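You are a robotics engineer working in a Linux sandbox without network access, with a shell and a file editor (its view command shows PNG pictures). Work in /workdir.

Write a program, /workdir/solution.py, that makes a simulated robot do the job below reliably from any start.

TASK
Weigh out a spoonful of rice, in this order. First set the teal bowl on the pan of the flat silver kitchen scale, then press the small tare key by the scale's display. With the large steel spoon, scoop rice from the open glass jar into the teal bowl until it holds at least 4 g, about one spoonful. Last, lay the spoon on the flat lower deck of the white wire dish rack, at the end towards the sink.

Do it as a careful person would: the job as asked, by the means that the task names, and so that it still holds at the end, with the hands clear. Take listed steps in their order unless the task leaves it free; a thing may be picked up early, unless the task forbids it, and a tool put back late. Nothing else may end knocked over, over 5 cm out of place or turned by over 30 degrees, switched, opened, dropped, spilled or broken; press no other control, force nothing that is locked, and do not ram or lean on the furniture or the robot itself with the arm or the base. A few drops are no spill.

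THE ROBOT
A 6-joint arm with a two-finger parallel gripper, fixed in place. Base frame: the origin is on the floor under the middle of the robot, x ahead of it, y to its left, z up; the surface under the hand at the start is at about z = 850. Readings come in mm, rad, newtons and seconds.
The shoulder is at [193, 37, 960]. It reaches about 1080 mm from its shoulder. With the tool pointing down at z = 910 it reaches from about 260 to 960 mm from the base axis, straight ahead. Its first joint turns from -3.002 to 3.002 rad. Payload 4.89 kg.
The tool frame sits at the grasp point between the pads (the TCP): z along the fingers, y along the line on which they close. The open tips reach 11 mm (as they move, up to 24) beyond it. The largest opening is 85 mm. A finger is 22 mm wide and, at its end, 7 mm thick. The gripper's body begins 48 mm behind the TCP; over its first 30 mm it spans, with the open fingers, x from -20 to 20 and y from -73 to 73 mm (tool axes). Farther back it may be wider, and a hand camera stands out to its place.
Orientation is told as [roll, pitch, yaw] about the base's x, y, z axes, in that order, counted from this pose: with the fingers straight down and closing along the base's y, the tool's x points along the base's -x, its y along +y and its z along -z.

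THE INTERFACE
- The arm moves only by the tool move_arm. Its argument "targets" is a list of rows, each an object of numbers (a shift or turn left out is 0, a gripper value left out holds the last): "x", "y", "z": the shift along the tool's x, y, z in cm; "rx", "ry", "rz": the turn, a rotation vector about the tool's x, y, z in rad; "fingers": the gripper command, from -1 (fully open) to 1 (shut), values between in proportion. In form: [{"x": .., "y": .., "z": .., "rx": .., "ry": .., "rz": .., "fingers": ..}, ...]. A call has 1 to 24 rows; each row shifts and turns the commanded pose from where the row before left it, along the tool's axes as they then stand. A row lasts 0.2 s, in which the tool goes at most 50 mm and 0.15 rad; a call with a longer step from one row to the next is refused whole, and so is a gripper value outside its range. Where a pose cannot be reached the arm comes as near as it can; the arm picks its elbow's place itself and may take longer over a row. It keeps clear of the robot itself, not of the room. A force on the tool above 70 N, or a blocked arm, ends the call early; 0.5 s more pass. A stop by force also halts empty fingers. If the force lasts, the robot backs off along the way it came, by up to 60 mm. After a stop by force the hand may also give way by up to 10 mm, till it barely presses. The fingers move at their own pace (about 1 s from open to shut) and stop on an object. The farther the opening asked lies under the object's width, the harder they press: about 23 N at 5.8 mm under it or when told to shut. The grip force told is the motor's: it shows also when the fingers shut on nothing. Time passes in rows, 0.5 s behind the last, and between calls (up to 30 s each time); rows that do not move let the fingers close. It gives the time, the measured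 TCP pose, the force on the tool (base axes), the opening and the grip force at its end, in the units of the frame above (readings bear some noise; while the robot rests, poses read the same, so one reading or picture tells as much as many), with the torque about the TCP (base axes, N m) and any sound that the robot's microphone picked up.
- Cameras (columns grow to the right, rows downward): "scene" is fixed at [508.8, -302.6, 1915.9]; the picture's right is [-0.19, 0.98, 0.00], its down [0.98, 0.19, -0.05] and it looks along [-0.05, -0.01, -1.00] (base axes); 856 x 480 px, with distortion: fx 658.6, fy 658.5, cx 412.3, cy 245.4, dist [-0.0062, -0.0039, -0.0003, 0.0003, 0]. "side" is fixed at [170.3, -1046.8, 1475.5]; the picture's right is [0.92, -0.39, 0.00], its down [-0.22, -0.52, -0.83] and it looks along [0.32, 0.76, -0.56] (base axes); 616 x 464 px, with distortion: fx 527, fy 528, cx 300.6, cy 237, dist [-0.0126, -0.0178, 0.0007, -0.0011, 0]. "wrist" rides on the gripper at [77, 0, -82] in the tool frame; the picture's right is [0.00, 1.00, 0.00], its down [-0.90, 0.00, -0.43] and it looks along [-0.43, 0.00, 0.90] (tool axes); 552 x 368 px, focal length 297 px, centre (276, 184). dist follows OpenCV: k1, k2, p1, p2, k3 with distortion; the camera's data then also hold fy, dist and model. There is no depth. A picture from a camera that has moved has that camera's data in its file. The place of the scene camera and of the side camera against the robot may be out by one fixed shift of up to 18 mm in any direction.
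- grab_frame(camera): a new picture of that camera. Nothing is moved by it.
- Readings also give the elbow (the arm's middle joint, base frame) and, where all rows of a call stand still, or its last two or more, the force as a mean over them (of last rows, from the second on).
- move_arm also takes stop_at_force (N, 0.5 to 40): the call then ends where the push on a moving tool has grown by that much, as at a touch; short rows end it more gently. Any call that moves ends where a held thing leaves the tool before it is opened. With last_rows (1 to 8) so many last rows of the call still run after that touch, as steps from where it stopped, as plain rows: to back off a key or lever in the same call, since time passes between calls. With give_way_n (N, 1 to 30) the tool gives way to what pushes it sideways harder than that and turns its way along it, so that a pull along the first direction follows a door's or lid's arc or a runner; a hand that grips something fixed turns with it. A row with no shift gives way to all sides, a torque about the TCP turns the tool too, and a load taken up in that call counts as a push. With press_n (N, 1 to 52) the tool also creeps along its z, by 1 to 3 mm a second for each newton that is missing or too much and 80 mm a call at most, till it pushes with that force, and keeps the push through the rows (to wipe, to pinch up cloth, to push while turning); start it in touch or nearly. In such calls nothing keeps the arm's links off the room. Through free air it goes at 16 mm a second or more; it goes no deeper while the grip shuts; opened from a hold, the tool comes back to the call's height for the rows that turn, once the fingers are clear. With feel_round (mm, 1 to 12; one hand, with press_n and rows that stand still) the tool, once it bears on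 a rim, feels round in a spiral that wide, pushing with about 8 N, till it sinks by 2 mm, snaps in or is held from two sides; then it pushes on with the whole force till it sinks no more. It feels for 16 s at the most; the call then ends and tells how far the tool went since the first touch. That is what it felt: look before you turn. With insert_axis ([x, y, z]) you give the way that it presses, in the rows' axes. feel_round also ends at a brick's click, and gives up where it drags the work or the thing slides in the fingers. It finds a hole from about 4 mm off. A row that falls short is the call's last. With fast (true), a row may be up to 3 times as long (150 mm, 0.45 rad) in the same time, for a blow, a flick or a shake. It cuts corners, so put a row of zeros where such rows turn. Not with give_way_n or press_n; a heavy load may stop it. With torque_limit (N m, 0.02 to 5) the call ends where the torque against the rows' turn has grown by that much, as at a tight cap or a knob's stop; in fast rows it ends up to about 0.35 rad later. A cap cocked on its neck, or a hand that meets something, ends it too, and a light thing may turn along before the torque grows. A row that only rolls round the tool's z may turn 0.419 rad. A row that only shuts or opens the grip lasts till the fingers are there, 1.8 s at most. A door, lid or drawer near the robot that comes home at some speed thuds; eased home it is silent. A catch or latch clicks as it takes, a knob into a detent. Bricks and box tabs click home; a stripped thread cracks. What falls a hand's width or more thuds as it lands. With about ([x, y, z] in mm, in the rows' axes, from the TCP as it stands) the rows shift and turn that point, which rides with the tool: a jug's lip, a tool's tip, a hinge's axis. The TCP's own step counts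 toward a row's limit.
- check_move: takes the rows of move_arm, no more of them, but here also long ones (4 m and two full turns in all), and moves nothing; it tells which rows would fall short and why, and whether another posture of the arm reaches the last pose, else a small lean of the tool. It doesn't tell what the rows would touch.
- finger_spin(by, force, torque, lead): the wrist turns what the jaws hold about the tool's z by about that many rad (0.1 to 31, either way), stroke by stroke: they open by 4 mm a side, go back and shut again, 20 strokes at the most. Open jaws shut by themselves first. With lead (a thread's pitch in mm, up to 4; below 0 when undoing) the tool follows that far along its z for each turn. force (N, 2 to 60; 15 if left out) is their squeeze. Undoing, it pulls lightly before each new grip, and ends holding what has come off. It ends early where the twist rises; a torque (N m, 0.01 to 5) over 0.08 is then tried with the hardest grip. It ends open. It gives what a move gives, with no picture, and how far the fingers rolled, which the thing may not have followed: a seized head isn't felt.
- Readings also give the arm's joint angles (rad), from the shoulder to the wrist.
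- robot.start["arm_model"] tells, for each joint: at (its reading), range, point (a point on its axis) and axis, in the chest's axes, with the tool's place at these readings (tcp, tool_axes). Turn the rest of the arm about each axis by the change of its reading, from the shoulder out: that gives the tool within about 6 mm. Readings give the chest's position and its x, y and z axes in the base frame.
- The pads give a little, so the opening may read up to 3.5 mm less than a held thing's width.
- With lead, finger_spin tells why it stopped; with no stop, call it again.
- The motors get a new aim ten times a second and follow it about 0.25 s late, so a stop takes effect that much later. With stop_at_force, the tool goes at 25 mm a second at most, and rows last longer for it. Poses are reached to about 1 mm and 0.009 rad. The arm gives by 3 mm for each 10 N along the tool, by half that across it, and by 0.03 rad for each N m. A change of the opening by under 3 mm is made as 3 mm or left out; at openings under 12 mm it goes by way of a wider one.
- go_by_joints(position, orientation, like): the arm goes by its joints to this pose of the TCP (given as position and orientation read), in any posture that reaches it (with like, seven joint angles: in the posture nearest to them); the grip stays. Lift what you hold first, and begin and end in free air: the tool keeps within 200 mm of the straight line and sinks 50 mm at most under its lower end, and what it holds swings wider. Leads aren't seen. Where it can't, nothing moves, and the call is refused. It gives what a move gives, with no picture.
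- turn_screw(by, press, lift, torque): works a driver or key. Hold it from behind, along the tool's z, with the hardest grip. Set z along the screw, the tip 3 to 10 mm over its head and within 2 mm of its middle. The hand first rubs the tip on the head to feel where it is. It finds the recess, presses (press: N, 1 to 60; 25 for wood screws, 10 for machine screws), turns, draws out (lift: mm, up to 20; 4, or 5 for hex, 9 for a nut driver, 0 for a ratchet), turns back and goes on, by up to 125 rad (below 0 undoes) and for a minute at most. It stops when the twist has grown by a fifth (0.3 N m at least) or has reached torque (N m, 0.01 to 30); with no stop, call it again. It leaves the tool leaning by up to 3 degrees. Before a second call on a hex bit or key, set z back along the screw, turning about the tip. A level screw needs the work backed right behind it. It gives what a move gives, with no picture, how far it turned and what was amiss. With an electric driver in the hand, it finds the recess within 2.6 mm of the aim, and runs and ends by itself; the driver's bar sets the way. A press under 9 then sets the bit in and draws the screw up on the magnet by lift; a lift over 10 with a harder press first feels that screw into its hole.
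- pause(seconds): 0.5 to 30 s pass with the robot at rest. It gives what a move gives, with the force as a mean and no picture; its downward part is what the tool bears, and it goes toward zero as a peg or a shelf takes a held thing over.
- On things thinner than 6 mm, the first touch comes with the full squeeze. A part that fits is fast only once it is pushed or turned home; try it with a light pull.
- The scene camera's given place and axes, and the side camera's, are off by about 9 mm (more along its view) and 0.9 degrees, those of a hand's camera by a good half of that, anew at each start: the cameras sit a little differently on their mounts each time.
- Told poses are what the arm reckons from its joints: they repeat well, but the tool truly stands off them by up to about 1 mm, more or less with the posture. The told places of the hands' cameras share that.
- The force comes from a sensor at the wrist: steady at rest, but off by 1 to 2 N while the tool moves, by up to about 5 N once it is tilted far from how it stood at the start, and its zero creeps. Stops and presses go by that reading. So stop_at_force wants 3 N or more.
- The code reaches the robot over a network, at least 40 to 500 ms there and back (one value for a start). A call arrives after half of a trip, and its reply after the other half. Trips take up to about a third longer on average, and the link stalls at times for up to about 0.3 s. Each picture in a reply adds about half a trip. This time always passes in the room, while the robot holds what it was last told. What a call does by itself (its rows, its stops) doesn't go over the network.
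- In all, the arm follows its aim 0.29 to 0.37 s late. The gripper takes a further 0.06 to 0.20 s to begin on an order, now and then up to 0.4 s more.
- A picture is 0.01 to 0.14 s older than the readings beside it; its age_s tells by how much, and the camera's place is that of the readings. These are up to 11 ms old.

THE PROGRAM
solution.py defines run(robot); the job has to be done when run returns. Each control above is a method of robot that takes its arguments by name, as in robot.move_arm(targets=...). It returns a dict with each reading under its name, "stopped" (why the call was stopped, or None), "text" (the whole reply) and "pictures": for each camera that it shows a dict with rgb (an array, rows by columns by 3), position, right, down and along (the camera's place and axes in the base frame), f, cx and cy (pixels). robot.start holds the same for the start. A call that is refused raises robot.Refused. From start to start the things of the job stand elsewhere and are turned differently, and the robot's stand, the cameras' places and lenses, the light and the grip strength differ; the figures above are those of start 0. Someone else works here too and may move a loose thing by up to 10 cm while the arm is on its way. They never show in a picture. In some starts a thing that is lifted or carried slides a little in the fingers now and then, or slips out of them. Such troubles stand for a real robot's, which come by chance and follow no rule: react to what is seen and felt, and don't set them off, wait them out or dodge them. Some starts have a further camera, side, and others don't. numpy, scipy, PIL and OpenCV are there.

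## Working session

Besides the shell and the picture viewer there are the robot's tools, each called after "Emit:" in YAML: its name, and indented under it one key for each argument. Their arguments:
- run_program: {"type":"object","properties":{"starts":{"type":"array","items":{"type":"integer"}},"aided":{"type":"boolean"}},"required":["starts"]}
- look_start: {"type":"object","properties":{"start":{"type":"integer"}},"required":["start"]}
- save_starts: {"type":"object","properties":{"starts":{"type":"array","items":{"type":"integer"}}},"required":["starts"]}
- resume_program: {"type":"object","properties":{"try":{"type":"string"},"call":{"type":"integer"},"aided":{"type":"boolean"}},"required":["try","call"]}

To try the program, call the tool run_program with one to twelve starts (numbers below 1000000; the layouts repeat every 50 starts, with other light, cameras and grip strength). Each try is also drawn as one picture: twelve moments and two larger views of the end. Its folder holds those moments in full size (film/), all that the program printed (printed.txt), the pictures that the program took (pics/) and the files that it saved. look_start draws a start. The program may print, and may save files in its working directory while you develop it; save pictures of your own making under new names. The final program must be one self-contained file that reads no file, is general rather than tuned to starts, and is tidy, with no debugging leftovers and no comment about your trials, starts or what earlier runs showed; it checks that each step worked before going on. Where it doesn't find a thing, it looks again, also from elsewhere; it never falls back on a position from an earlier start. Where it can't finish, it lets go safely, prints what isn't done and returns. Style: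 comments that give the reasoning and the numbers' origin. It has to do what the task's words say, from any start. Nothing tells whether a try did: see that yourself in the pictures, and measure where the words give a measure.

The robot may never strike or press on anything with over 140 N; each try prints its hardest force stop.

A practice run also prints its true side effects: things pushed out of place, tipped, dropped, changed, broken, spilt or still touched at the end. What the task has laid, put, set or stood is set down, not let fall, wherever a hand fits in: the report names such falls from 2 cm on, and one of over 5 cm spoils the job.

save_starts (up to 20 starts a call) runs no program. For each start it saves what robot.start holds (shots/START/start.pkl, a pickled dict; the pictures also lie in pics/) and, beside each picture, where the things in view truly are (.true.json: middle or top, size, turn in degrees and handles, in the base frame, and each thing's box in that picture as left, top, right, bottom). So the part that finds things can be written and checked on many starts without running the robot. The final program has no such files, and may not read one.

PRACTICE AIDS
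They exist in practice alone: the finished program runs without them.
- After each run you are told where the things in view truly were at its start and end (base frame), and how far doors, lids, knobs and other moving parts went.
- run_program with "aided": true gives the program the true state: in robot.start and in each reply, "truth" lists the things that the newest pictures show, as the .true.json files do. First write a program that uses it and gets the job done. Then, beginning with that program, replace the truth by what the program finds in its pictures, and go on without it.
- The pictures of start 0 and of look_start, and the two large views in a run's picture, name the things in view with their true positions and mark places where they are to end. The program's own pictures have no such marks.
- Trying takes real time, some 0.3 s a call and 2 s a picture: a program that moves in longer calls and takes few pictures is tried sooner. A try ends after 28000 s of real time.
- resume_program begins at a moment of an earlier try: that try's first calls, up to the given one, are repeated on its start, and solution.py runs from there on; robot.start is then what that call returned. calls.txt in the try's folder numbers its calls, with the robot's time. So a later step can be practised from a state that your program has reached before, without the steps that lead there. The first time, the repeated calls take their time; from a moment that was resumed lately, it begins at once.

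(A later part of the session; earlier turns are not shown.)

```bash
cd /workdir/dev; ls; wc -l src/*.py; cat src/a_head.py src/b_arm.py
```

```text
X.pkl
__pycache__
audit.log
audit.py
audit2.py
audit_034.pkl
calib.py
cam.py
dims.py
dims2.py
ds.py
e1.py
e2.py
e3.py
e4.py
e5.py
edge.py
edit.py
ev.py
ev1.pkl
ev2.pkl
evh.py
evs.py
exp_deep.py
exp_piv.py
exp_rel.py
exp_scoop.py
fake.py
geo.py
harness.py
inh.py
inh2.py
inhd
keys.py
kf.py
layouts.py
lib0.py
lip.py
ll.py
m1.png
m2.png
m3.png
main.py
main_019.py
main_026.py
main_027.py
main_034.py
mk.sh
mkdig.py
mkinh.py
mont.py
o1.txt
o2.txt
orth.py
ovl.py
pm.py
rackopt.py
rackopt2.py
rackopt3.py
rackopt4.py
rackopt5.py
rackopt6.py
rackopt7.py
rel.py
replay.py
res.py
rk.py
sc.py
self.npy
show.py
sol_aided.py
sol_rehearse.py
src
strips.py
t_edge.py
t_fore.py
t_lean.py
t_lip.py
t_ovl.py
t_rack.py
t_rackchk.py
t_rackpics.py
t_rel.py
t_seat.py
t_self.py
t_turn.py
t_unm.py
wrap.py
wrap_rack.py
  165 src/a_head.py
   96 src/b_arm.py
  346 src/c_eye.py
   22 src/c_stub.py
  571 src/d_job.py
 1200 total
"""Weigh out a spoonful of rice: bowl on the scale, tare, scoop, spoon into the dish rack.

Everything is found with the wrist camera, whose true seat is worked out first from a few
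overlapping pictures. Lengths are in mm and angles in rad. A pose is the six numbers of the
robot's readings: x, y, z, roll, pitch, yaw.
"""
import copy
import itertools
from collections import namedtuple

import cv2
import numpy as np
from scipy.optimize import least_squares, minimize
from scipy.spatial.transform import Rotation

UP = np.array([0.0, 0.0, 1.0])
COUNTER = 850.0                         # height of the worktop, from the robot's description

# The hand. The camera's seat is from the description; the rest was felt or taken from pictures.
FINGERS_DOWN = np.diag([-1.0, 1.0, -1.0])           # the tool's axes at roll = pitch = yaw = 0
CAMERA_AT = np.array([76.9, 0.0, -81.6])
CAMERA_AXES = np.array([(0, 1, 0), (-0.9026, 0, -0.4305), (-0.4305, 0, 0.9026)]).T    # right, down, along
TIP = 24.2                              # reach of the nearly shut finger tips beyond the TCP
HEEL = np.array([-11.0, 0.0, TIP])      # the tips' corner that is lowest when the hand leans back
PAD = np.array([0.0, 0.0, 16.0])        # where a firm grip holds the handle, well up the pads

# Sizes of the things, measured in pictures. Places on the scale count from the middle of its
# pan and places on the rack from the middle of the lower deck's end by the sink; in both, x runs
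# towards the wall and y along the worktop towards the sink.
PAN_HEIGHT = 18.0
SCALE_BOX = np.array([[(-128, 93), (-86, 86), (0, PAN_HEIGHT)]])
KEY_AT, KEY_HEIGHT = (-104.0, -55.0), 21.0
DISPLAY_AT = (-104.0, 0.0)
BOWL_RADIUS, BOWL_HEIGHT = 67.5, 59.0
JAR_RADIUS, JAR_HEIGHT = 45.0, 148.0
SPOON_HALF = 94.5                       # the spoon's own frame: x from its middle to its lip, z up
LIP = np.array([SPOON_HALF, 0.0, 6.0])
DECK_HEIGHT = 51.0
RACK_FROM_SCALE = (295.0, 248.0)        # only where to look for the rack first
COUNTER_EDGE = -450.0                   # the worktop's front edge, in the rack's frame

# What the arm has to keep clear of, in the rack's frame: x, y and z ranges (z over the worktop).
FURNITURE = np.array([
    [(-152, -135), (-322, 118), (0, 154)],          # the rack's front side
    [(-152, 205), (106, 118), (0, 154)],            # its side towards the sink
    [(-150, 205), (-322, -99), (0, 277)],           # its upper tier
    [(66, 205), (-70, 92), (0, 147)],               # its cutlery cups
    [(-110, 260), (230, 502), (0, 260)],            # tap and bottle
    [(-145, 300), (-1500, 502), (620, 1500)],       # wall cupboards with their handles
    [(-700, 300), (500, 600), (-850, 1500)],        # the wall at the worktop's end
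], float)

# A grip on the spoon: how far the hand leans back from the lip, and where along the spoon it holds.
# On the bare worktop only the tips' last 2 mm meet the thin handle, which is too little to carry it
# by. So it is slid till the handle juts over the worktop's edge, and gripped firmly there.
Grip = namedtuple('Grip', 'lean along firm')
SCOOPING_GRIP = Grip(1.0, -64.0, True)  # keeps the hand out of the jar's way
RACK_GRIP = Grip(0.1, -64.0, True)      # the narrow rack wants the hand upright
SLIDING_GRIPS = [Grip(lean, along, False) for lean in (0.3, 0.55, 0, 0.9, -0.3) for along in (-40, -15, -64, 15)]
# The fingers' way (inland, height) from and to that place; it keeps the spoon over the worktop. The
# way down is an arc about the lip, so that a spoon which hangs in the fingers is pushed level, unjammed.
LIFTING = [(80, 30), (80, 190)]
LAYING = [(130, 190), (130, 150), (95, 133), (60, 102), (35, 61), (25, 30), (0, 22), (0, 1)]

# A stop of the spoon's lip, counted from a vessel's axis and the worktop; the dip is in degrees.
Lip = namedtuple('Lip', 'ahead height dip left', defaults=[0])
BESIDE_JAR = (45, 195, 60, -85)         # the camera sees all of the jar's ring, and the spoon clear of it
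# The jar is 84 mm wide inside and filled to 80; from 100 to 118 it narrows to a neck of 64. The
# spoon goes in steeply, crosses to the far wall, and rises as flat as the near rim lets it.
INTO_JAR = [(5, 170, 70), (5, 85, 70)]
THROUGH_RICE = [(14, 70, 62), (30, 62, 59), (37, 68, 54), (37, 82, 49)]
OUT_OF_JAR = [(35, 96, 44), (27, 108, 42), (24, 120, 36), (23, 132, 27), (23, 146, 14), (23, 160, 3), (23, 195, 3)]
# Pouring keeps the fingers 165 high, over the jar beside the scale, and the lip well inside the bowl.
POURING = [(12, 195, 3), (12, 152, 12), (12, 117, 25), (8, 83, 40), (0, 55, 58), (-5, 50, 80), (-5, 50, 95)]

GRAMS_WANTED = 5                        # the display rounds, so 4 might be only 3.5 g


class Stuck(Exception):
    """A step can't be done."""


# ---------------------------------------------------------------- geometry

def turned(roll=0.0, pitch=0.0, yaw=0.0):
    return Rotation.from_euler('xyz', [roll, pitch, yaw]).as_matrix()


def towards(heading):
    return np.array([np.cos(heading), np.sin(heading), 0.0])


def wrapped(angle):
    return (angle + np.pi) % (2 * np.pi) - np.pi


def flat_distance(a, b):
    return float(np.hypot(a[0] - b[0], a[1] - b[1]))


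def apart(a, b):
    """How far two places are apart; a turn counts by what it does 80 mm from the middle."""
    return flat_distance(a, b) + 80 * abs(wrapped(a[2] - b[2]))


def at(place, x=0.0, y=0.0, height=0.0):
    """The point that lies at x, y in the frame of a place (x, y, heading), over the worktop."""
    return np.array([place[0], place[1], COUNTER + height]) + turned(yaw=place[2]) @ [x, y, 0.0]


def within(place, points):
    """The reverse of at()."""
    return (np.asarray(points) - at(place)) @ turned(yaw=place[2])


def axes_of(pose):
    return turned(*pose[3:]) @ FINGERS_DOWN


def pose_with(axes, tool_point, world_point):
    """The pose with these tool axes that brings a point riding with the tool to a given place."""
    angles = Rotation.from_matrix(axes @ FINGERS_DOWN).as_euler('xyz')
    return np.r_[world_point - axes @ tool_point, angles]


def raised(pose, by):
    return np.r_[pose[:3] + by * UP, pose[3:]]


def backed(pose, by):
    return np.r_[pose[:3] - by * axes_of(pose)[:, 2], pose[3:]]


def rolled_over(pose):
    return pose_with(axes_of(pose) @ turned(yaw=np.pi), np.zeros(3), pose[:3])


def viewing(target, distance, yaw, pitch=0.35):
    """The pose that puts the target in the middle of the picture; pitch 0.44 looks straight down."""
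    return pose_with(turned(0, pitch, yaw) @ FINGERS_DOWN, CAMERA_AT + distance * CAMERA_AXES[:, 2], target)


def seat_of(grip):
    """The held spoon's origin and axes in the tool's frame."""
    axes = turned(pitch=-grip.lean) @ np.diag([1.0, -1.0, -1.0])
    return (PAD if grip.firm else HEEL) - grip.along * axes[:, 0], axes


def spoon_pose(grip, point, goal, heading, dip=0.0, roll=0.0):
    """The pose that brings a point of the held spoon to the goal, at this heading and dip."""
    origin, axes = seat_of(grip)
    return pose_with(turned(roll, dip, heading) @ axes.T, origin + axes @ point, goal)


def lying_pose(grip, place, height=0.0, dip=0.0, roll=0.0, swing=0.0):
    """The pose for this grip on a spoon that lies at a place, or is raised and turned at the fingers."""
    return spoon_pose(grip, (grip.along, 0, 0), at(place, grip.along, 0, height), place[2] + swing, dip, roll)


def between(a, b, step, turn):
    """Evenly spaced poses after a, up to b."""
    angle = np.linalg.norm(b[3:] - a[3:])
    count = max(1, int(np.ceil(max(np.linalg.norm(b[:3] - a[:3]) / step, angle / turn))))
    return [a + (b - a) * (i + 1) / count for i in range(count)]


# ---------------------------------------------------------------- the arm

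class Arm:
    """Moves the hand through poses, and knows where its links stand for a pose."""

    def __init__(self, robot):
        self.robot = robot
        self.shoulder = np.add(robot.start['chest position'], robot.start['arm_model']['point'][0])
        self.note(robot.start)

    def note(self, reply):
        self.reply = reply
        self.opening = reply['opening']
        self.pose = self.unwound(np.r_[reply['position'], reply['orientation']])
        return reply

    def posture(self, pose):
        """The links' places and the angles that have limits. Lengths are those of arm_model."""
        axes = axes_of(pose)
        wrist = pose[:3] - 242 * axes[:, 2]
        span = wrist - self.shoulder
        bearing = np.arctan2(span[1], span[0]) - np.arcsin(min(1, 134 / np.hypot(*span[:2])))
        ahead, left = towards(bearing), towards(bearing + np.pi / 2)
        link = np.cross(axes[:, 2], left)
        link /= max(np.linalg.norm(link), 1e-6)
        knuckle = wrist - 100 * link
        forearm_end = knuckle - 127 * left
        out, high = (forearm_end - self.shoulder) @ ahead, forearm_end[2] - self.shoulder[2]
        reach = np.hypot(out, high)
        rise = np.arctan2(high, out) + np.arccos(
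            np.clip((425 ** 2 + reach ** 2 - 392 ** 2) / (2 * 425 * reach), -1, 1))
        elbow = self.shoulder + 425 * (np.cos(rise) * ahead + np.sin(rise) * UP) + 7 * left
        twist = np.arctan2(axes[:, 0] @ np.cross(link, axes[:, 2]), -axes[:, 0] @ link)
        # Neither stretched nor folded, the last joint off its stop (3.05), and the hand neither in line
        # with the wrist nor bent back against the forearm (check_move allows that up to -0.935).
        easy = 210 < reach < 790 and out > 60 and abs(twist) < 3.0 and -0.93 < axes[:, 2] @ left < 0.985
        links = [(wrist, knuckle, 50), (knuckle + 20 * left, forearm_end - 22 * left, 50),
                 (forearm_end, elbow, 60)]
        return bearing - twist, easy, links

    def unwound(self, pose):
        """The same pose with the yaw that the last joint reaches without passing its stop."""
        yaw = self.posture(pose)[0]
        return np.r_[pose[:5], yaw + wrapped(pose[5] - yaw)]

    def balls(self, pose, opening):
        """Balls (x, y, z, radius) that cover the hand and arm, the 8 of the fingers first."""
        axes = axes_of(pose)
        half = opening / 2
        rods = [((0, s * (half + 3), 13), (0, s * (half + 8), -20), 11) for s in (-1, 1)]
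        rods += [((0, s * (half + 14), -28), (0, s * (46 + half / 3), -68), 19) for s in (-1, 1)]
        rods += [((0, -22, -85), (0, 22, -85), 24), ((0, 0, -125), (0, 0, -175), 41),       # body
                 ((0, 0, -200), (0, 0, -265), 41), ((81, 0, -100), (81, 0, -100), 22),      # camera
                 ((70, 0, -108), (40, 0, -125), 8)]
        rods += [((-47, -14, z), (-47, 14, z), 12) for z in (-96, -116)]                    # box
        rods = [(pose[:3] + axes @ a, pose[:3] + axes @ b, r) for a, b, r in rods]
        rods += self.posture(pose)[2]
        counts = [4] * (len(rods) - 2) + [7, 14]
        return np.vstack([np.linspace(np.r_[a, r], np.r_[b, r], n) for (a, b, r), n in zip(rods, counts)])

    def move(self, *poses, step=45.0, turn=0.13, **options):
        """Go through the poses, by at most step and turn a row. False if it stopped or fell short."""
        way = [self.pose]
        for pose in poses:
            way += between(way[-1], self.unwound(pose), step, turn)
        rows = []
        for a, b in zip(way, way[1:]):
            axes = axes_of(a)
            shift = axes.T @ (b[:3] - a[:3]) / 10
            spin = Rotation.from_matrix(axes.T @ axes_of(b)).as_rotvec()
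            rows.append(dict(zip(('x', 'y', 'z', 'rx', 'ry', 'rz'), map(float, np.r_[shift, spin]))))
        for first in range(0, len(rows), 24):
            if self.note(self.robot.move_arm(targets=rows[first:first + 24], **options))['stopped']:
                return False
        return np.linalg.norm(self.pose[:3] - way[-1][:3]) < 10

    def touch(self, pose, force=4.0, step=2.0):
        """Creep towards the pose. True if something was touched on the way."""
        return not self.move(pose, step=step, stop_at_force=force)

    def rise(self, by=np.inf, step=15.0):
        """Straight up, to 240 at the most: that is over the jar and keeps the wrist under the cupboards."""
        self.move(raised(self.pose, np.clip(COUNTER + 240 - self.pose[2], 0, by)), step=step)

    def roll_over(self):
        """Half a turn about the fingers, in the direction that the last joint has room for."""
        by = -np.copysign(np.pi, self.reply['joint angles'][-1])
        self.note(self.robot.move_arm(targets=[{'rz': by / 16}] * 16))

    def open_to(self, width):
        self.note(self.robot.move_arm(targets=[{'fingers': 1 - 2 * width / 85}]))

    def shut(self):
        self.open_to(0)
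```

```bash
cd /workdir/dev; sed -n 1,420p src/c_eye.py
```

```text
# ---------------------------------------------------------------- outlines

# Differences of logarithms don't depend on a camera's gain or colour cast. These weigh the
# logarithms of red, green and blue so that a faint but clear edge comes to about 1.
LIGHT = np.array([1.5, 1.5, 1.5])
WARM = np.array([7.0, 0.0, -7.0])       # wood against steel
GREEN = np.array([-12.0, 24.0, -12.0])  # the display against steel
TEAL = np.array([-7.0, 7.0, 0.0])       # the bowl's rim against wood and white
YELLOW = np.array([-2.0, 9.0, -7.0])    # the jar's ring against wood and rice
ANY = np.zeros(3)                       # steel mirrors whatever is around it


def outline(corners, count, colour):
    """Evenly spread probes on a line through corners (x, y, z). Each holds its place, the line's
    direction, and the colour that grows towards its left (the inside, going anticlockwise)."""
    corners = np.asarray(corners, float)
    run = np.r_[0, np.cumsum(np.linalg.norm(np.diff(corners, axis=0), axis=1))]
    marks = (np.arange(count) + 0.5) * run[-1] / count
    points, ahead = (np.array([np.interp(m, run, c) for c in corners.T]).T for m in (marks, marks + 0.01))
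    return np.c_[points, (ahead - points) / 0.01, np.tile(colour, (count, 1))]


def oval(x, y, z, long, wide, start=0.0, end=2 * np.pi):
    return [(x + long * np.cos(a), y + wide * np.sin(a), z) for a in np.linspace(start, end, 60)]


def oblong(x, y, z, long, wide, corner=0.1):
    corners = [p for k, (i, j) in enumerate(((1, 1), (-1, 1), (-1, -1), (1, -1))) for p in oval(
        x + i * (long - corner), y + j * (wide - corner), z, corner, corner, k * np.pi / 2, (k + 1) * np.pi / 2)]
    return corners + corners[:1]


def colourless(parts):
    return [np.c_[part[:, :6], 0 * part[:, 6:]] for part in parts]


def ring(height, inner, outer, colour):
    return [outline(oval(0, 0, height, r, r), 48, c) for r, c in ((inner, -colour), (outer, colour))]


def wire(start, end, count, radius):
    (x, y, z), (u, v, w) = start, end
    side = radius * np.array([v - y, x - u, 0]) / np.hypot(u - x, v - y)
    return np.vstack([outline([start + side, end + side], count, 2 * LIGHT),
                      outline([end - side, start - side], count, 2 * LIGHT)])


def spoon_parts(rim, neck):
    """The spoon's bowl and the two sides of its handle, with its rim and neck at these heights."""
    side = np.array([(39, 4.4, neck), (25, 3.1, neck), (-94.7, 7, 3), (-94.7, 0, 3)])
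    return [outline(oval(67.2, 0, rim, 28.2, 20.1, -2.9, 2.9), 44, -WARM),
            outline(side, 30, -WARM), outline(side[::-1] * (1, -1, 1), 30, -WARM)]


# The things as they look, part by part; the sizes are those that suit many pictures best.
SCALE = [outline(oblong(-17.6, 0, 16.5, 110.3, 85.5, 20), 60, -WARM),
         outline(oblong(*DISPLAY_AT, 18.6, 12.4, 30), 40, GREEN),
         outline(oval(*KEY_AT, 19, 9, 9), 20, -LIGHT)]
BOWL = ring(57.8, 64.3, 68.5, TEAL)
JAR = ring(132, 34.1, 38.4, YELLOW)
SPOON, SPOON_FACE_DOWN = spoon_parts(rim=7, neck=3), spoon_parts(rim=1, neck=5)
NECK = [outline([(-5, 4.1 * side, 3), (22, 3.2 * side, 3)], 15, ANY) for side in (-1, 1)]
HANDLE_END = outline([(-94, 4, 3), (-94, -4, 3)], 10, ANY)
LID = [outline(oval(0, 0, 15, 38, 38), 48, YELLOW)]
RACK = [np.vstack([wire((x, -200, 51), (x, 95, 51), 4, 2.7) for x in 86.4 - 22.7 * np.arange(9)]),    # deck
        np.vstack([wire((-110, y, 48), (60, y, 48), 10, 2.5) for y in (-0.6, -200.5)]),     # its cross wires
        wire((-139.6, -300, 152), (-139.6, 95, 152), 16, 3.2),                              # the rim's front
        wire((-120, 114.7, 152), (190, 114.7, 152), 24, 3.2)]                               # and its side

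# The display's digits, from close-up pictures; a character is 1.45 mm square.
DIGITS = np.float32([[' .+#'.find(ink) for ink in row[1:]] for row in '''\
|   .    |        |   ..   |   ..   |        |        |    .   |        |   ..   |   ..   |
| .###+. |  +##.  | +####. | +####. |   .##+ |.###### | .+###. |+######.| +####. | .###+. |
| ##..#+ | +###.  |.##.+## |.#+.+## |   +##+ |.#+.... | +#+.## |.....##.|.#+..## |.##..#+ |
|.#+  +#.|.+ +#.  |.+.  ##.|.+.  +#.|  .#+#+ |.#+     |.#+  .  |    .#+ |+#+  ##.|.#.  +#.|
|.#.  +#.|   +#.  |    .## |    .#+ |  ++.#+ |.#++++  |+#....  |    +#. |.#+ .#+ |.#.  +#.|
|+#.  +#.|   +#.  |   .+#. |  .##+  | ++ .#+ |.#####+ |+#####+ |   .#+  | .###+. |.#+ .+#.|
|+#.  +#.|   +#.  |  .##+  |  .++#+ |.#. .#+ |...  +#.|+#+  +#.|   ##   |.#+..#+ | +#####.|
|.#.  +#.|   +#.  | .##.   |     +#.|+#+++#+.|     +#+|.#.  +#.|  .#+   |+#.  +#.|  .. +#.|
|.#+  +# |   +#.  |.##.    |++.  +#.|++++###+|.+.  +#.|.#+  +#.|  +#.   |+#.  +#.| ..  +#.|
| +#++#+ | ..##+..|+##++++.|.##++##.|    .#+ |.#+++#+ | +#++## |  +#.   |.#+..##.|.##++#+ |
|  +##+  |.+#####+|+######.| .+##+. |    .#+ | .+##+. |  +##+. |  ++.   | .+##+. | .+##+  |
|        |        |        |        |        |        |        |        |        |        |'''.split('\n')
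]).reshape(12, 10, 9)[..., :8].swapaxes(0, 1)


# ---------------------------------------------------------------- seeing

class View:
    """A picture of the wrist camera."""

    def __init__(self, picture, opening, mount):
        self.rgb, self.opening = picture['rgb'], opening
        self.lens = np.array([(picture['f'], 0, picture['cx']), (0, picture['f'], picture['cy']), (0, 0, 1)])
        self.told = np.array(picture['position']), np.array([picture[k] for k in ('right', 'down', 'along')]).T
        self.remount(mount)

    def remount(self, mount):
        """Correct the camera's told place by a shift and a turn along its own axes."""
        self.position = self.told[0] + self.told[1] @ mount[:3]
        self.axes = self.told[1] @ Rotation.from_rotvec(mount[3:]).as_matrix()
        tool_axes = self.told[1] @ CAMERA_AXES.T
        self.tool = self.told[0] - tool_axes @ CAMERA_AT, tool_axes
        self.blurred = {}
        hidden = np.zeros(self.rgb.shape[:2], np.uint8)
        half = self.opening / 2
        for side in (-1, 1):            # each finger, and the links behind it
            for ends in ([(12, half - 1, half + 9, 26 - half / 4), (14, half - 1, half + 18, -30)],
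                         [(20, half + 2, half + 27, -18 - half / 4), (22, half / 2, 78, -55)]):
                corners = [(i * x, side * y, z) for x, *ys, z in ends for y in ys for i in (-1, 1)]
                pixels = self.pixels(self.tool[0] + corners @ tool_axes.T)
                cv2.fillConvexPoly(hidden, cv2.convexHull(pixels.round().astype(np.int32)), 1)
        self.hidden = hidden > 0

    def without_floor(self, rack):
        """The same picture with all beyond the worktop's edge hidden."""
        inwards = np.cross(at(rack, COUNTER_EDGE) - self.position, towards(rack[2] + np.pi / 2))
        a, b, c = inwards @ self.axes @ np.linalg.inv(self.lens)
        rows, columns = np.indices(self.hidden.shape)
        view = copy.copy(self)
        view.hidden, view.blurred = self.hidden | (a * columns + b * rows + c < 0), {}
        return view

    def pixels(self, points):
        rays = (points - self.position) @ self.axes @ self.lens.T
        return rays[..., :2] / rays[..., 2:]

    def colours(self, blur):
        """The logarithms of the colours, NaN where the hand hides the view."""
        if blur not in self.blurred:
            self.blurred[blur] = cv2.GaussianBlur(np.log(self.rgb.astype(np.float32) + 8), (0, 0), blur)
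            self.blurred[blur][self.hidden] = np.nan
        return self.blurred[blur]

    def votes(self, shape, trials, blur, plane):
        """How well each probe of a shape meets its edge, from -1 to 1, for each trial. A trial is
        a place (x, y, heading) in a plane (origin, axes), a height and a slope along the shape."""
        x, y, heading, lift, slope = np.float32(trials).T[..., None]
        cos, sin = np.cos(heading), np.sin(heading)
        matrix = np.float32(self.lens @ self.axes.T @ np.c_[plane[1], plane[0] - self.position])

        def seen(points, whole):
            a, b, c = np.float32(points).T
            spot = cos * a - sin * b + whole * x, sin * a + cos * b + whole * y, c + slope * a + whole * lift
            return np.array([m[0] * spot[0] + m[1] * spot[1] + m[2] * spot[2] + whole * m[3] for m in matrix])

        rays, along = seen(shape[:, :3], 1), seen(shape[:, 3:6], 0)
        middle = rays[:2] / np.maximum(rays[2], 1)
        along = along[:2] - middle * along[2]
        along *= 1.5 * blur / (np.hypot(*along) + 1e-6)
        across = np.array([along[1], -along[0]])

        def change(way):
            ahead, behind = (cv2.remap(self.colours(blur), *(middle + s * way), cv2.INTER_LINEAR,
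                                       borderValue=(np.nan,) * 3) for s in (1, -1))
            return ahead - behind

        if shape[:, 6:].any():
            return bounded(np.einsum('tpc,pc->tp', change(across), np.float32(shape[:, 6:])))
        # With no colour given any edge will do, but not a speckle that changes along it as well.
        edge, speckle = (np.linalg.norm(change(way) @ np.float32([2 * LIGHT, WARM]).T, axis=2)
                         for way in (across, along))
        return (edge - speckle) / (1 + edge + speckle)


def bounded(step):
    return step / (1 + np.abs(step))


WORKTOP = COUNTER * UP, np.eye(3)


def grid(*values):
    """Trials with all combinations of these values; those left out are 0."""
    columns = np.meshgrid(*map(np.float32, values + (0,) * (5 - len(values))), indexing='ij')
    return np.stack(columns, axis=-1).reshape(-1, 5)


def around(middle, reach, step):
    return middle + np.arange(-reach, reach + step / 2, step)


def fit(views, parts, trials, steps, blur, plane=WORKTOP, doubts=(0, 0, 0, 0, 0)):
    """The trial that suits the pictures best, refined; its mean vote and that of its weakest part."""
    shape = np.vstack(parts)

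    def score(trials, blur, probes=shape, share=0.6):
        """Probes out of sight count against a trial only once less than a share is in sight."""
        scores = []
        for first in range(0, len(trials), 2000):
            votes = np.hstack([view.votes(probes, trials[first:first + 2000], blur, plane) for view in views])
            seen = np.isfinite(votes)
            scores.append(np.sum(votes, axis=1, where=seen) / np.maximum(seen.sum(axis=1), share * seen.shape[1]))
        return np.concatenate(scores) - np.square(trials) @ doubts

    if len(trials) > 20000:
        trials = trials[np.argsort(-score(trials, blur, shape[::7]))[:20000]]
    best = trials[np.argsort(-score(trials, blur))[:30]]
    random = np.random.default_rng(0)
    for k in range(14):                 # each of the best climbs by ever smaller steps
        cloud = best[:, None] + 0.6 * 0.85 ** k * np.multiply(steps, random.normal(size=(len(best), 16, 5)))
        cloud[:, 0] = best
        scores = score(cloud.reshape(-1, 5), blur if k < 4 else 1.0).reshape(len(best), -1)
        best = cloud[np.arange(len(best)), scores.argmax(axis=1)]
    best = best[scores.max(axis=1).argmax()]
    ways = np.diag(steps)[np.nonzero(steps)]
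    best += minimize(lambda shift: -score([best + shift @ ways], 1.0)[0], np.zeros(len(ways)), method='Nelder-Mead',
                     options={'initial_simplex': 0.2 * np.eye(len(ways) + 1, len(ways)), 'xatol': 0.01}).x @ ways
    return best, score([best], 1.0)[0], min(score([best], 1.0, part, 0.4)[0] for part in parts)


def calibrated(views):
    """The camera's true seat: the shift and turn that make the rays to the same speck of wood,
    tile or rice from different views meet."""
    specks = []
    for view in views:
        grey = cv2.createCLAHE(3, (6, 4)).apply(cv2.cvtColor(view.rgb, cv2.COLOR_RGB2GRAY))
        free = cv2.erode(np.uint8(~view.hidden), np.ones((31, 31), np.uint8))
        points, looks = cv2.SIFT_create(contrastThreshold=0.02).detectAndCompute(grey, free)
        rays = np.array([(*point.pt, 1) for point in points]) @ np.linalg.inv(view.lens).T
        specks.append((rays / np.linalg.norm(rays, axis=1)[:, None], looks))
    pairs = [(i, j, specks[i][0][m.queryIdx], specks[j][0][m.trainIdx])
             for i, j in itertools.combinations(range(len(views)), 2)
             for m, runner_up in cv2.BFMatcher().knnMatch(specks[i][1], specks[j][1], k=2)
             if m.distance < 0.8 * runner_up.distance]
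    first, second, rays_first, rays_second = map(np.array, zip(*pairs))
    places, axes = (np.array(told) for told in zip(*(view.told for view in views)))

    def misses(mount):
        """By how many pixels the rays of each pair miss each other, and if they meet in the room."""
        true_axes, true_places = axes @ Rotation.from_rotvec(mount[3:]).as_matrix(), places + axes @ mount[:3]
        a = np.einsum('nij,nj->ni', true_axes[first], rays_first)
        b = np.einsum('nij,nj->ni', true_axes[second], rays_second)
        normal, base = np.cross(a, b), true_places[second] - true_places[first]
        square = np.sum(normal ** 2, axis=1)
        depths = np.array([np.sum(np.cross(base, ray) * normal, axis=1) / square for ray in (b, a)])
        miss = np.sum(base * normal, axis=1) / np.sqrt(square) / np.hypot(*depths) * views[0].lens[0, 0]
        return miss, np.all((100 < depths) & (depths < 2000), axis=0) & (square > 0.003)

    mount = np.zeros(6)
    miss, sound = misses(mount)
    sound &= np.abs(miss) < 12
    usual = np.repeat([10, 0.015], 3)   # about twice the errors that the description gives
    for tolerance in (3, 1, 0.4):
        mount = least_squares(lambda m: np.r_[misses(m)[0][sound], 0.3 * m / usual], mount,
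                              loss='cauchy', f_scale=tolerance, x_scale=usual).x
    if np.sum(np.abs(misses(mount)[0][sound]) < 1) < 60:
        raise Stuck('the pictures have too little in common')
    return mount


class Thing:
    """Something loose on the worktop, and the place (x, y, heading) where it was last seen.
    The least score lies between those of the thing itself and of anything else in the room."""

    def __init__(self, name, parts, least_score, turns=False, juts=False, heights=(0.0,)):
        self.name, self.parts, self.least_score = name, parts, least_score
        self.turns, self.juts, self.heights = turns, juts, heights
        self.place = None

    def spot(self, view, rack=None, reach=np.inf, slack=0.0):
        """Find it within some reach of its last place. Slack lets its height be a little off."""
        if self.juts:                   # over the worktop's edge, steel hardly shows against the grey tiles
            view = view.without_floor(rack)
        blur = 2.5 if self.turns else 1.5
        rows, columns = view.hidden.shape
        pixels = grid(np.arange(-40, columns + 40, 1.7 * blur), np.arange(-40, rows + 40, 1.7 * blur), 1)[:, :3]
        rays = pixels @ np.linalg.inv(view.lens).T @ view.axes.T
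        rays = rays[rays[:, 2] < -0.3]
        trials = []
        for height in self.heights:
            depths = (COUNTER + height + self.parts[0][0, 2] - view.position[2]) / rays[:, 2:]
            spots = view.position + depths * rays
            if self.place is not None:
                spots = spots[np.hypot(*(spots[:, :2] - self.place[:2]).T) < reach]
            if rack is not None and not height:     # door handles and the rack's feet look like spoons
                x, y, _ = within(rack, spots).T
                spots = spots[(x > COUNTER_EDGE - 10) & ((x < -170) | (np.abs(y + 100) > 240))]
            trials.append(np.c_[spots[:, :2], np.tile((0, height, 0), (len(spots), 1))])
        trials = np.float32(np.vstack(trials))
        if not len(trials):
            return False
        if self.turns:
            trials = (trials[:, None] + grid(0, 0, np.arange(64) * np.pi / 32)).reshape(-1, 5)
        step = 1.7 * blur * np.median(depths) / view.lens[0, 0]
        found, mean, weakest = fit([view], self.parts, trials, (step, step, 0.08 * self.turns, slack, 0), blur)
        # Just where it was before, a part may be out of sight, or mirror the wood around it.
        unmoved = self.place is not None and apart(found, self.place) < 5
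        if (mean if unmoved else weakest) < self.least_score:
            return False
        self.place = np.array(found[:3], float)
        return True


def find_in_hand(view, grip):
    """The grip as it is now, and a score: the spoon may slide out a little, and pivot between the pads."""
    tcp, tool_axes = view.tool
    origin, axes = (tool_axes @ part for part in seat_of(grip))
    if grip == RACK_GRIP:               # the spoon's bowl is out of the picture, unless it has swung down
        return grip, fit([view], NECK, grid(0, around(0, 2, 0.2)), (0, 0.2, 0, 0, 0), 1.5, (tcp + origin, axes))[2]
    # Going back along the smooth handle, the first edge is its end; later ones lie behind it.
    slides = np.arange(14, -4, -0.25)
    votes = view.votes(HANDLE_END, grid(slides), 1.0, (tcp + origin, axes)).mean(axis=1)
    peaks = (votes[:-1] > 0.25) & (votes[:-1] > votes[1:])
    along = grip.along - (slides[peaks.argmax()] if peaks.any() else 0)
    on_edge = turned(roll=np.pi / 2)    # this makes the pads' plane that of the trials
    parts = [np.c_[(part[:, :3] - (along, 0, 0)) @ on_edge, part[:, 3:6] @ on_edge, part[:, 6:]]
             for part in colourless([SPOON[0], np.vstack(SPOON[1:])])]
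    trials = grid(0, 0, around(0, 0.4, 0.004), (-1, 0, 1))
    found, _, score = fit([view], parts, trials, (0, 0, 0.004, 0.5, 0.005), 1.5,
                          (tcp + origin + grip.along * axes[:, 0], axes @ on_edge), doubts=(0, 0, 0.2, 0.005, 50))
    return grip._replace(lean=grip.lean - float(found[2]), along=along), score


def face_down(view, place):
    """Seen from the side, the spoon's rim stands over the line of its handle, or lies under it."""
    trials = grid(around(place[0], 12, 1.5), around(place[1], 12, 1.5), around(place[2], 0.12, 0.02))
    up, down = (fit([view], parts, trials, (1, 1, 0.02, 0, 0), 1.5)[1] for parts in (SPOON, SPOON_FACE_DOWN))
    return down > max(up, 0.3)


def handle_on_deck(view, place):
    """Whether the spoon's handle lies on the rack's deck near a place. It scores about 0.4, bare wires 0.15."""
    trials = grid(around(0, 15, 5), around(0, 15, 0.7), around(0, 0.2, 0.01))
    deck = at(place, height=DECK_HEIGHT), turned(yaw=place[2])
    return fit([view], colourless(SPOON[1:]), trials, (3, 1, 0.01, 0, 0), 1.5, deck)[1] > 0.23


def read_display(view, scale):
    """The grams shown, or None. The text is centred: digits 11.6 mm apart, then ' g', as wide as
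    1.6 digits. Three digits are set 5 % smaller."""
    trials = grid(around(scale[0], 8, 1), around(scale[1], 8, 1), scale[2])
    scale = fit([view], SCALE[1:], trials, (1, 1, 0.005, 0, 0), 1.5)[0]
    patterns = [cv2.resize(digit, None, fx=3, fy=3, interpolation=cv2.INTER_CUBIC) for digit in DIGITS]
    rows, columns = np.mgrid[-20:20, -15:15] * 1.45 / 3 + 0.24          # with some play all round
    for count, size in ((3, 0.95), (2, 1.0), (1, 1.0)):
        likeness = []
        for k in range(count):
            up, right = 2 - rows, columns + 11.6 * (k + 0.5 - (count + 1.6) / 2)
            cell = at(scale, *DISPLAY_AT, 18.6) + size * np.dstack([up, -right, 0 * up]) @ turned(yaw=scale[2]).T
            ink = -np.float32(cv2.remap(view.rgb[..., 1], np.float32(view.pixels(cell)), None, cv2.INTER_CUBIC))
            likeness.append([cv2.matchTemplate(ink, pattern, cv2.TM_CCOEFF_NORMED).max() for pattern in patterns])
        if np.max(likeness, axis=1).min() > 0.84:
            return int(''.join(map(str, np.argmax(likeness, axis=1))))
    return None
```

```bash
cd /workdir/dev; sed -n 1,300p src/d_job.py
```

```text
# ---------------------------------------------------------------- the job

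class Job:
    def __init__(self, robot):
        self.robot, self.arm = robot, Arm(robot)
        self.mount, self.view = np.zeros(6), None
        self.scale = Thing('scale', SCALE, 0.3, turns=True)
        self.bowl = Thing('teal bowl', BOWL, 0.25, heights=(0.0, PAN_HEIGHT))
        self.jar = Thing('jar', JAR, 0.25)
        self.lid = Thing('lid', LID, 0.5)
        self.spoon = Thing('spoon', SPOON, 0.3, turns=True, juts=True)
        self.rack = None
        self.held = None                # the bowl or the spoon
        self.dropped = False            # whether anything has slipped out of the fingers
        self.bowl_seat = None           # the held bowl's foot and axes, in the tool's frame
        self.taken = self.grip = None   # the grip on the spoon: as it was taken, and as last seen

    # ---- keeping clear

    def load_balls(self, pose, droop):
        """Balls that cover what the hand holds; the spoon also as it would hang if it drooped."""
        if self.held is self.spoon:
            balls = np.array([(x, 0, 3, 7) for x in range(-88, 40, 21)] + [(58, 0, 4, 18), (77, 0, 4, 18)])
            seats = [seat_of(self.grip._replace(lean=self.grip.lean + more)) for more in (0, droop)]
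        else:
            balls = np.array([(*(r * towards(a))[:2], z, 12) for a in np.arange(12) * np.pi / 6
                              for r, z in ((57, 49), (48, 28), (28, 11))])
            seats = [self.bowl_seat]
        return np.vstack([np.c_[pose[:3] + (origin + balls[:, :3] @ axes.T) @ axes_of(pose).T, balls[:, 3]]
                          for origin, axes in seats])

    def gaps(self, balls, ignore=None):
        """Each ball's distance from the furniture and from the things that stand about."""
        gap = np.inf
        for place, boxes in ((self.rack, FURNITURE), (self.scale.place, SCALE_BOX)):
            points = within(place, balls[:, :3])[:, None]
            outside = np.maximum(0, np.maximum(boxes[..., 0] - points, points - boxes[..., 1]))
            gap = np.minimum(gap, np.linalg.norm(outside, axis=2).min(axis=1))
        for thing, radius, height in ((self.jar, JAR_RADIUS, JAR_HEIGHT), (self.lid, 39, 15),
                                      (self.bowl, BOWL_RADIUS, BOWL_HEIGHT + PAN_HEIGHT)):
            if thing.place is not None and thing not in (ignore, self.held):
                beside = np.hypot(*(balls[:, :2] - thing.place[:2]).T) - radius
                over = balls[:, 2] - COUNTER - height
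                gap = np.minimum(gap, np.hypot(np.maximum(beside, 0), np.maximum(over, 0)))
        return gap - balls[:, 3]

    def room(self, poses, opening=None, ignore=None, load=False, droop=0.0):
        """The least room that the arm has at these poses; below 0 also where it can't stand so."""
        least = np.inf
        for pose in poses:
            if not self.arm.posture(pose)[1]:
                return -100.0
            balls = self.arm.balls(pose, self.arm.opening if opening is None else opening)
            x, _, z = within(self.rack, balls[8:, :3]).T                        # fingers may touch the worktop
            over_counter = (np.hypot(np.maximum(COUNTER_EDGE - x, 0), np.maximum(z, 0)) - balls[8:, 3]).min()
            if load and self.held:
                balls = np.vstack([balls, self.load_balls(pose, droop)])
            least = min(least, over_counter + 10, self.gaps(balls, ignore).min())
        return least

    def best_way(self, ways, wanted, droop=0.0):
        """The first of these ways that leaves the room wanted, or as much as its ends allow; else
        the roomiest. None if all are blocked."""
        start, options = self.arm.pose, []
        for way in ways:
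            way = [self.arm.unwound(pose) for pose in way]
            enough = min(wanted, self.room([start, way[-1]], load=True, droop=droop) - 1)
            poses = [p for a, b in zip([start] + way, way) for p in between(a, b, 25, 0.15)]
            room = self.room(poses, load=True, droop=droop)
            if room >= max(enough, -99):
                return way
            options.append((room, way))
        room, way = max(options, key=lambda option: option[0])
        return way if room > 0 else None

    def travel(self, goal, **pace):
        """Go to a pose in free air by the lowest way that leaves room; where the hand can't turn on
        the way, it does so upright at either end. False if a load was lost."""
        ends = [[raised(pose, max(0.0, COUNTER + height - pose[2])) for pose in (self.arm.pose, goal)]
                for height in (0, 150, 200, 240, 280, 330)]
        detours = ([a, np.r_[spot[:3], 0, 0, a[5]], np.r_[spot[:3], 0, 0, b[5]], b, goal]
                   for a, b in ends for spot in (a, b))
        way = self.best_way(([a, b, goal] for a, b in ends), 30, droop=0.15) or self.best_way(detours, 30, droop=0.15)
        if way is None:
            raise Stuck('there is no free way for the arm')
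        if self.arm.move(*way, **pace):
            return True
        if self.held and not self.holding():
            return False
        raise Stuck('the arm was stopped on its way')

    def holding(self):
        """Whether something is still between the shut fingers: rim and handle keep them 4 mm apart."""
        if self.held and self.arm.opening < 1.5:
            self.held, self.dropped = None, True
        return self.held is not None

    # ---- finding things

    def look(self):
        self.view = View(self.robot.grab_frame(camera='wrist')['pictures']['wrist'], self.arm.opening, self.mount)
        return self.view

    def look_at(self, target, distance=380.0, yaw=0.0, pitch=0.35):
        self.travel(viewing(target, distance, self.rack[2] + yaw, pitch))
        return self.look()

    def sees(self, thing):
        """Whether the last picture shows the thing near its last place, which is then corrected."""
        return thing.spot(self.view, self.rack, reach=120)

    def search(self, thing):
        """Look for a thing over its last place, then all along the worktop."""
        targets = [(at(self.rack, -330, y), yaw) for y, yaw in (
            (200, 0.0), (-20, 0.0), (-220, 0.0), (360, 0.0), (-80, 1.2), (200, 1.2), (60, -1.2))]
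        if thing.place is not None:     # aiming past it keeps the fingers out of the line of sight
            targets.insert(0, (at(thing.place) + 40 * towards(self.rack[2]), 0.0))
        for target, yaw in targets:
            pose = viewing(target, 420 if self.held else 380, self.rack[2] + yaw)
            if self.room([pose], load=True) > 10:
                self.travel(pose)
                if thing.spot(self.look(), self.rack):
                    return
        raise Stuck('the %s is nowhere in sight' % thing.name)

    def survey(self):
        """Find the scale, calibrate the camera from views around it, then find the rest."""
        arm = self.arm
        arm.open_to(85)
        # So close to its base and so high, the hand is clear of the room whichever way it faces.
        first = np.arctan2(arm.pose[1], arm.pose[0])
        for bearing in first + np.array([0, -0.5, -1.0, 0.5, 1.0]):
            arm.move(np.r_[420 * towards(bearing) + (COUNTER + 340) * UP, 0, -0.05, bearing])
            if self.scale.spot(self.look(), slack=3):
                break
        else:
            raise Stuck('the scale is nowhere in sight')
        scale = self.scale.place
        self.rack = np.r_[at(scale, *RACK_FROM_SCALE)[:2], scale[2]]
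        # Quarter turns of the hand either way tell a shift of the camera from a tilt.
        views = [self.look_at(at(scale, x, y), 380, yaw, pitch) for x, y, yaw, pitch in (
            (-40, 100, -1.4, 0.0), (-30, 30, 0, 0.35), (-40, 200, 1.4, 0.1), (-30, 290, 0, 0.35))]
        rack_views = [self.look_at(at(self.rack, -50, y, 70), 430, 0, -0.3) for y in (-60, 60)]
        self.mount = calibrated(views + rack_views)
        for view in views + rack_views:
            view.remount(self.mount)
        for y in (-160, 160, None):
            trials = grid(*(around(*axis) for axis in zip(self.rack, (140, 140, 0.12), (3, 3, 0.02))))
            rack, _, score = fit(rack_views[-2:], RACK, trials, (3, 3, 0.02, 0, 0), 1.5)
            if score > 0.2:
                break
            if y is None:
                raise Stuck('the dish rack is nowhere in sight')
            rack_views.append(self.look_at(at(self.rack, -50, y, 70), 430, 0, -0.3))
        self.rack = np.array(rack[:3], float)
        for thing, order in ((self.scale, (1, 0)), (self.jar, (2, 0, 3, 1)), (self.spoon, (3, 2))):
            if not any(thing.spot(views[k], self.rack) for k in order):
                self.search(thing)
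        self.lid.spot(rack_views[1], self.rack)

    def close_in(self, thing, pose_for, hover):
        """Hover by a thing till a fresh picture shows it where it was thought to be, then give the
        pose for it. None if it has gone or can't be reached."""
        for _ in range(4):
            before, pose = thing.place, pose_for(thing.place)
            if pose is None or not self.travel(hover(pose), step=30 if self.held else 45):
                return None
            self.look()
            if not self.sees(thing):
                return None
            if apart(thing.place, before) < 6:
                return pose_for(thing.place)
        return None

    def unmoved(self, thing):
        """A last look before the fingers shut."""
        before = thing.place
        self.look()
        return self.sees(thing) and apart(thing.place, before) < 7

    # ---- the bowl

    def pinch_pose(self, foot):
        """Pinching the bowl's wall, from the side away from the sink or the nearest that has room.
        The wall flares by 0.3 rad and is 63 mm from the bowl's axis at 53 mm height; the pads lie
        flat on it, so the bowl hangs level."""
        options = []
        for swing in (0, 0.5, -0.5, 1.0, -1.0, 1.5, -1.5, 2.0, -2.0):
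            yaw = self.rack[2] + swing
            pose = pose_with(turned(0.3, 0, yaw) @ FINGERS_DOWN, np.zeros(3),
                             foot + 63 * towards(yaw - np.pi / 2) + 53 * UP)
            options.append((min(25, self.room([pose, backed(pose, 70)], 42, self.bowl)), pose))
        room, pose = max(options, key=lambda option: option[0])
        return pose if room > 3 else None

    def bowl_foot(self, place):
        low, high = SCALE_BOX[0].T
        middle = within(self.scale.place, at(place, height=1))
        return at(place, height=PAN_HEIGHT * np.all((low < middle) & (middle < high)))

    def bowl_on_pan(self):
        return flat_distance(self.bowl.place, self.scale.place) < 25

    def take_bowl(self):
        arm = self.arm
        arm.open_to(42)
        pose = self.close_in(self.bowl, lambda place: self.pinch_pose(self.bowl_foot(place)),
                             lambda pose: backed(pose, 70))
        if pose is None:
            return False
        arm.move(backed(pose, 45))
        if not arm.touch(pose, 5, 5) and self.unmoved(self.bowl):
            arm.shut()
            self.held = self.bowl
            axes = axes_of(arm.pose)
            self.bowl_seat = axes.T @ (self.bowl_foot(self.bowl.place) - arm.pose[:3]), axes.T
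            if self.holding() and arm.move(raised(arm.pose, 30), step=15) and self.holding():
                return True
            self.held = None
            arm.open_to(42)
        arm.move(backed(arm.pose, 80), step=20)
        return False

    def put_bowl(self, foot):
        """Lower the bowl till it stands, and let go. It may have sunk a few mm in the fingers."""
        arm = self.arm
        origin, axes = self.bowl_seat
        tool = axes_of(arm.pose)
        down = pose_with(Rotation.align_vectors([UP], [tool @ axes[:, 2]])[0].as_matrix() @ tool, origin, foot)
        if self.travel(raised(down, 40), step=30) and arm.move(raised(down, 18), step=12):
            arm.touch(raised(down, -10))
            self.bowl.place = np.r_[foot[:2], 0]
        self.held = None
        arm.open_to(36)
        arm.move(backed(arm.pose, 70), step=20)

    def set_bowl(self):
        for _ in range(7):
            if self.holding():          # from a little short of the pan, the display is in view too
                if self.close_in(self.scale, lambda place: self.pinch_pose(at(place, height=PAN_HEIGHT)),
                                 lambda pose: raised(pose, 50) - np.r_[55 * towards(self.rack[2]), 0, 0, 0]) is not None:
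                    self.put_bowl(at(self.scale.place, height=PAN_HEIGHT))
                elif self.holding():
                    self.search(self.scale)
                continue
            self.search(self.bowl)
            self.sees(self.scale)
            if self.bowl_on_pan():
                return
            self.take_bowl()
        raise Stuck('the bowl would not get onto the pan')

    # ---- the scale

    def read_scale(self):
        """Read the display; a held spoon is kept pointing along the worktop, beside the display."""
        for swing in (0, 0.3, -0.3, None, 0, 0.3):
            if swing is None:
                self.search(self.scale)
                continue
            if self.held:
                self.look_at(at(self.scale.place, -45, -15, PAN_HEIGHT), 340, np.pi / 2 + swing, 0.45)
            else:
                self.look_at(at(self.scale.place, -90, 0, PAN_HEIGHT), 230, swing, 0.2)
            grams = read_display(self.view, self.scale.place) if self.sees(self.scale) else None
            if grams is not None:
                return grams
        raise Stuck("the scale's display can't be read")

    def tare(self):
        arm = self.arm
        arm.shut()

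        def on_key(place):
            return pose_with(turned(yaw=place[2]) @ FINGERS_DOWN, TIP * UP, at(place, *KEY_AT, KEY_HEIGHT))

        if self.read_scale() == 0:
            raise Stuck("the scale doesn't show the bowl's weight")
        for force in (8, 12, 20, 30, 40):
            pose = self.close_in(self.scale, on_key, lambda pose: raised(pose, 70))
            if pose is not None:
                arm.move(raised(pose, 8), step=20)
                arm.touch(raised(pose, -4 - 0.3 * force), force, 1)     # the arm gives 0.3 mm a newton
                arm.move(raised(pose, 70), step=20)
            if self.read_scale() == 0:
                return
        raise Stuck("the scale won't go to zero")

    # ---- the spoon

    def handle_pose(self, place, grip):
        """The pose that brings the fingers round the lying spoon for this grip, and the room that it
        leaves. For any firm grip the hand comes leaning, since only then it sees the whole spoon."""
        if grip.firm:
            poses = [lying_pose(SCOOPING_GRIP, place), lying_pose(RACK_GRIP, place)]
        else:                           # a little askew where that keeps the last joint off its stop
            poses = [max((lying_pose(grip, place, swing=swing) for swing in (0, 0.15, -0.15)),
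                         key=lambda pose: self.arm.posture(pose)[1])]
```

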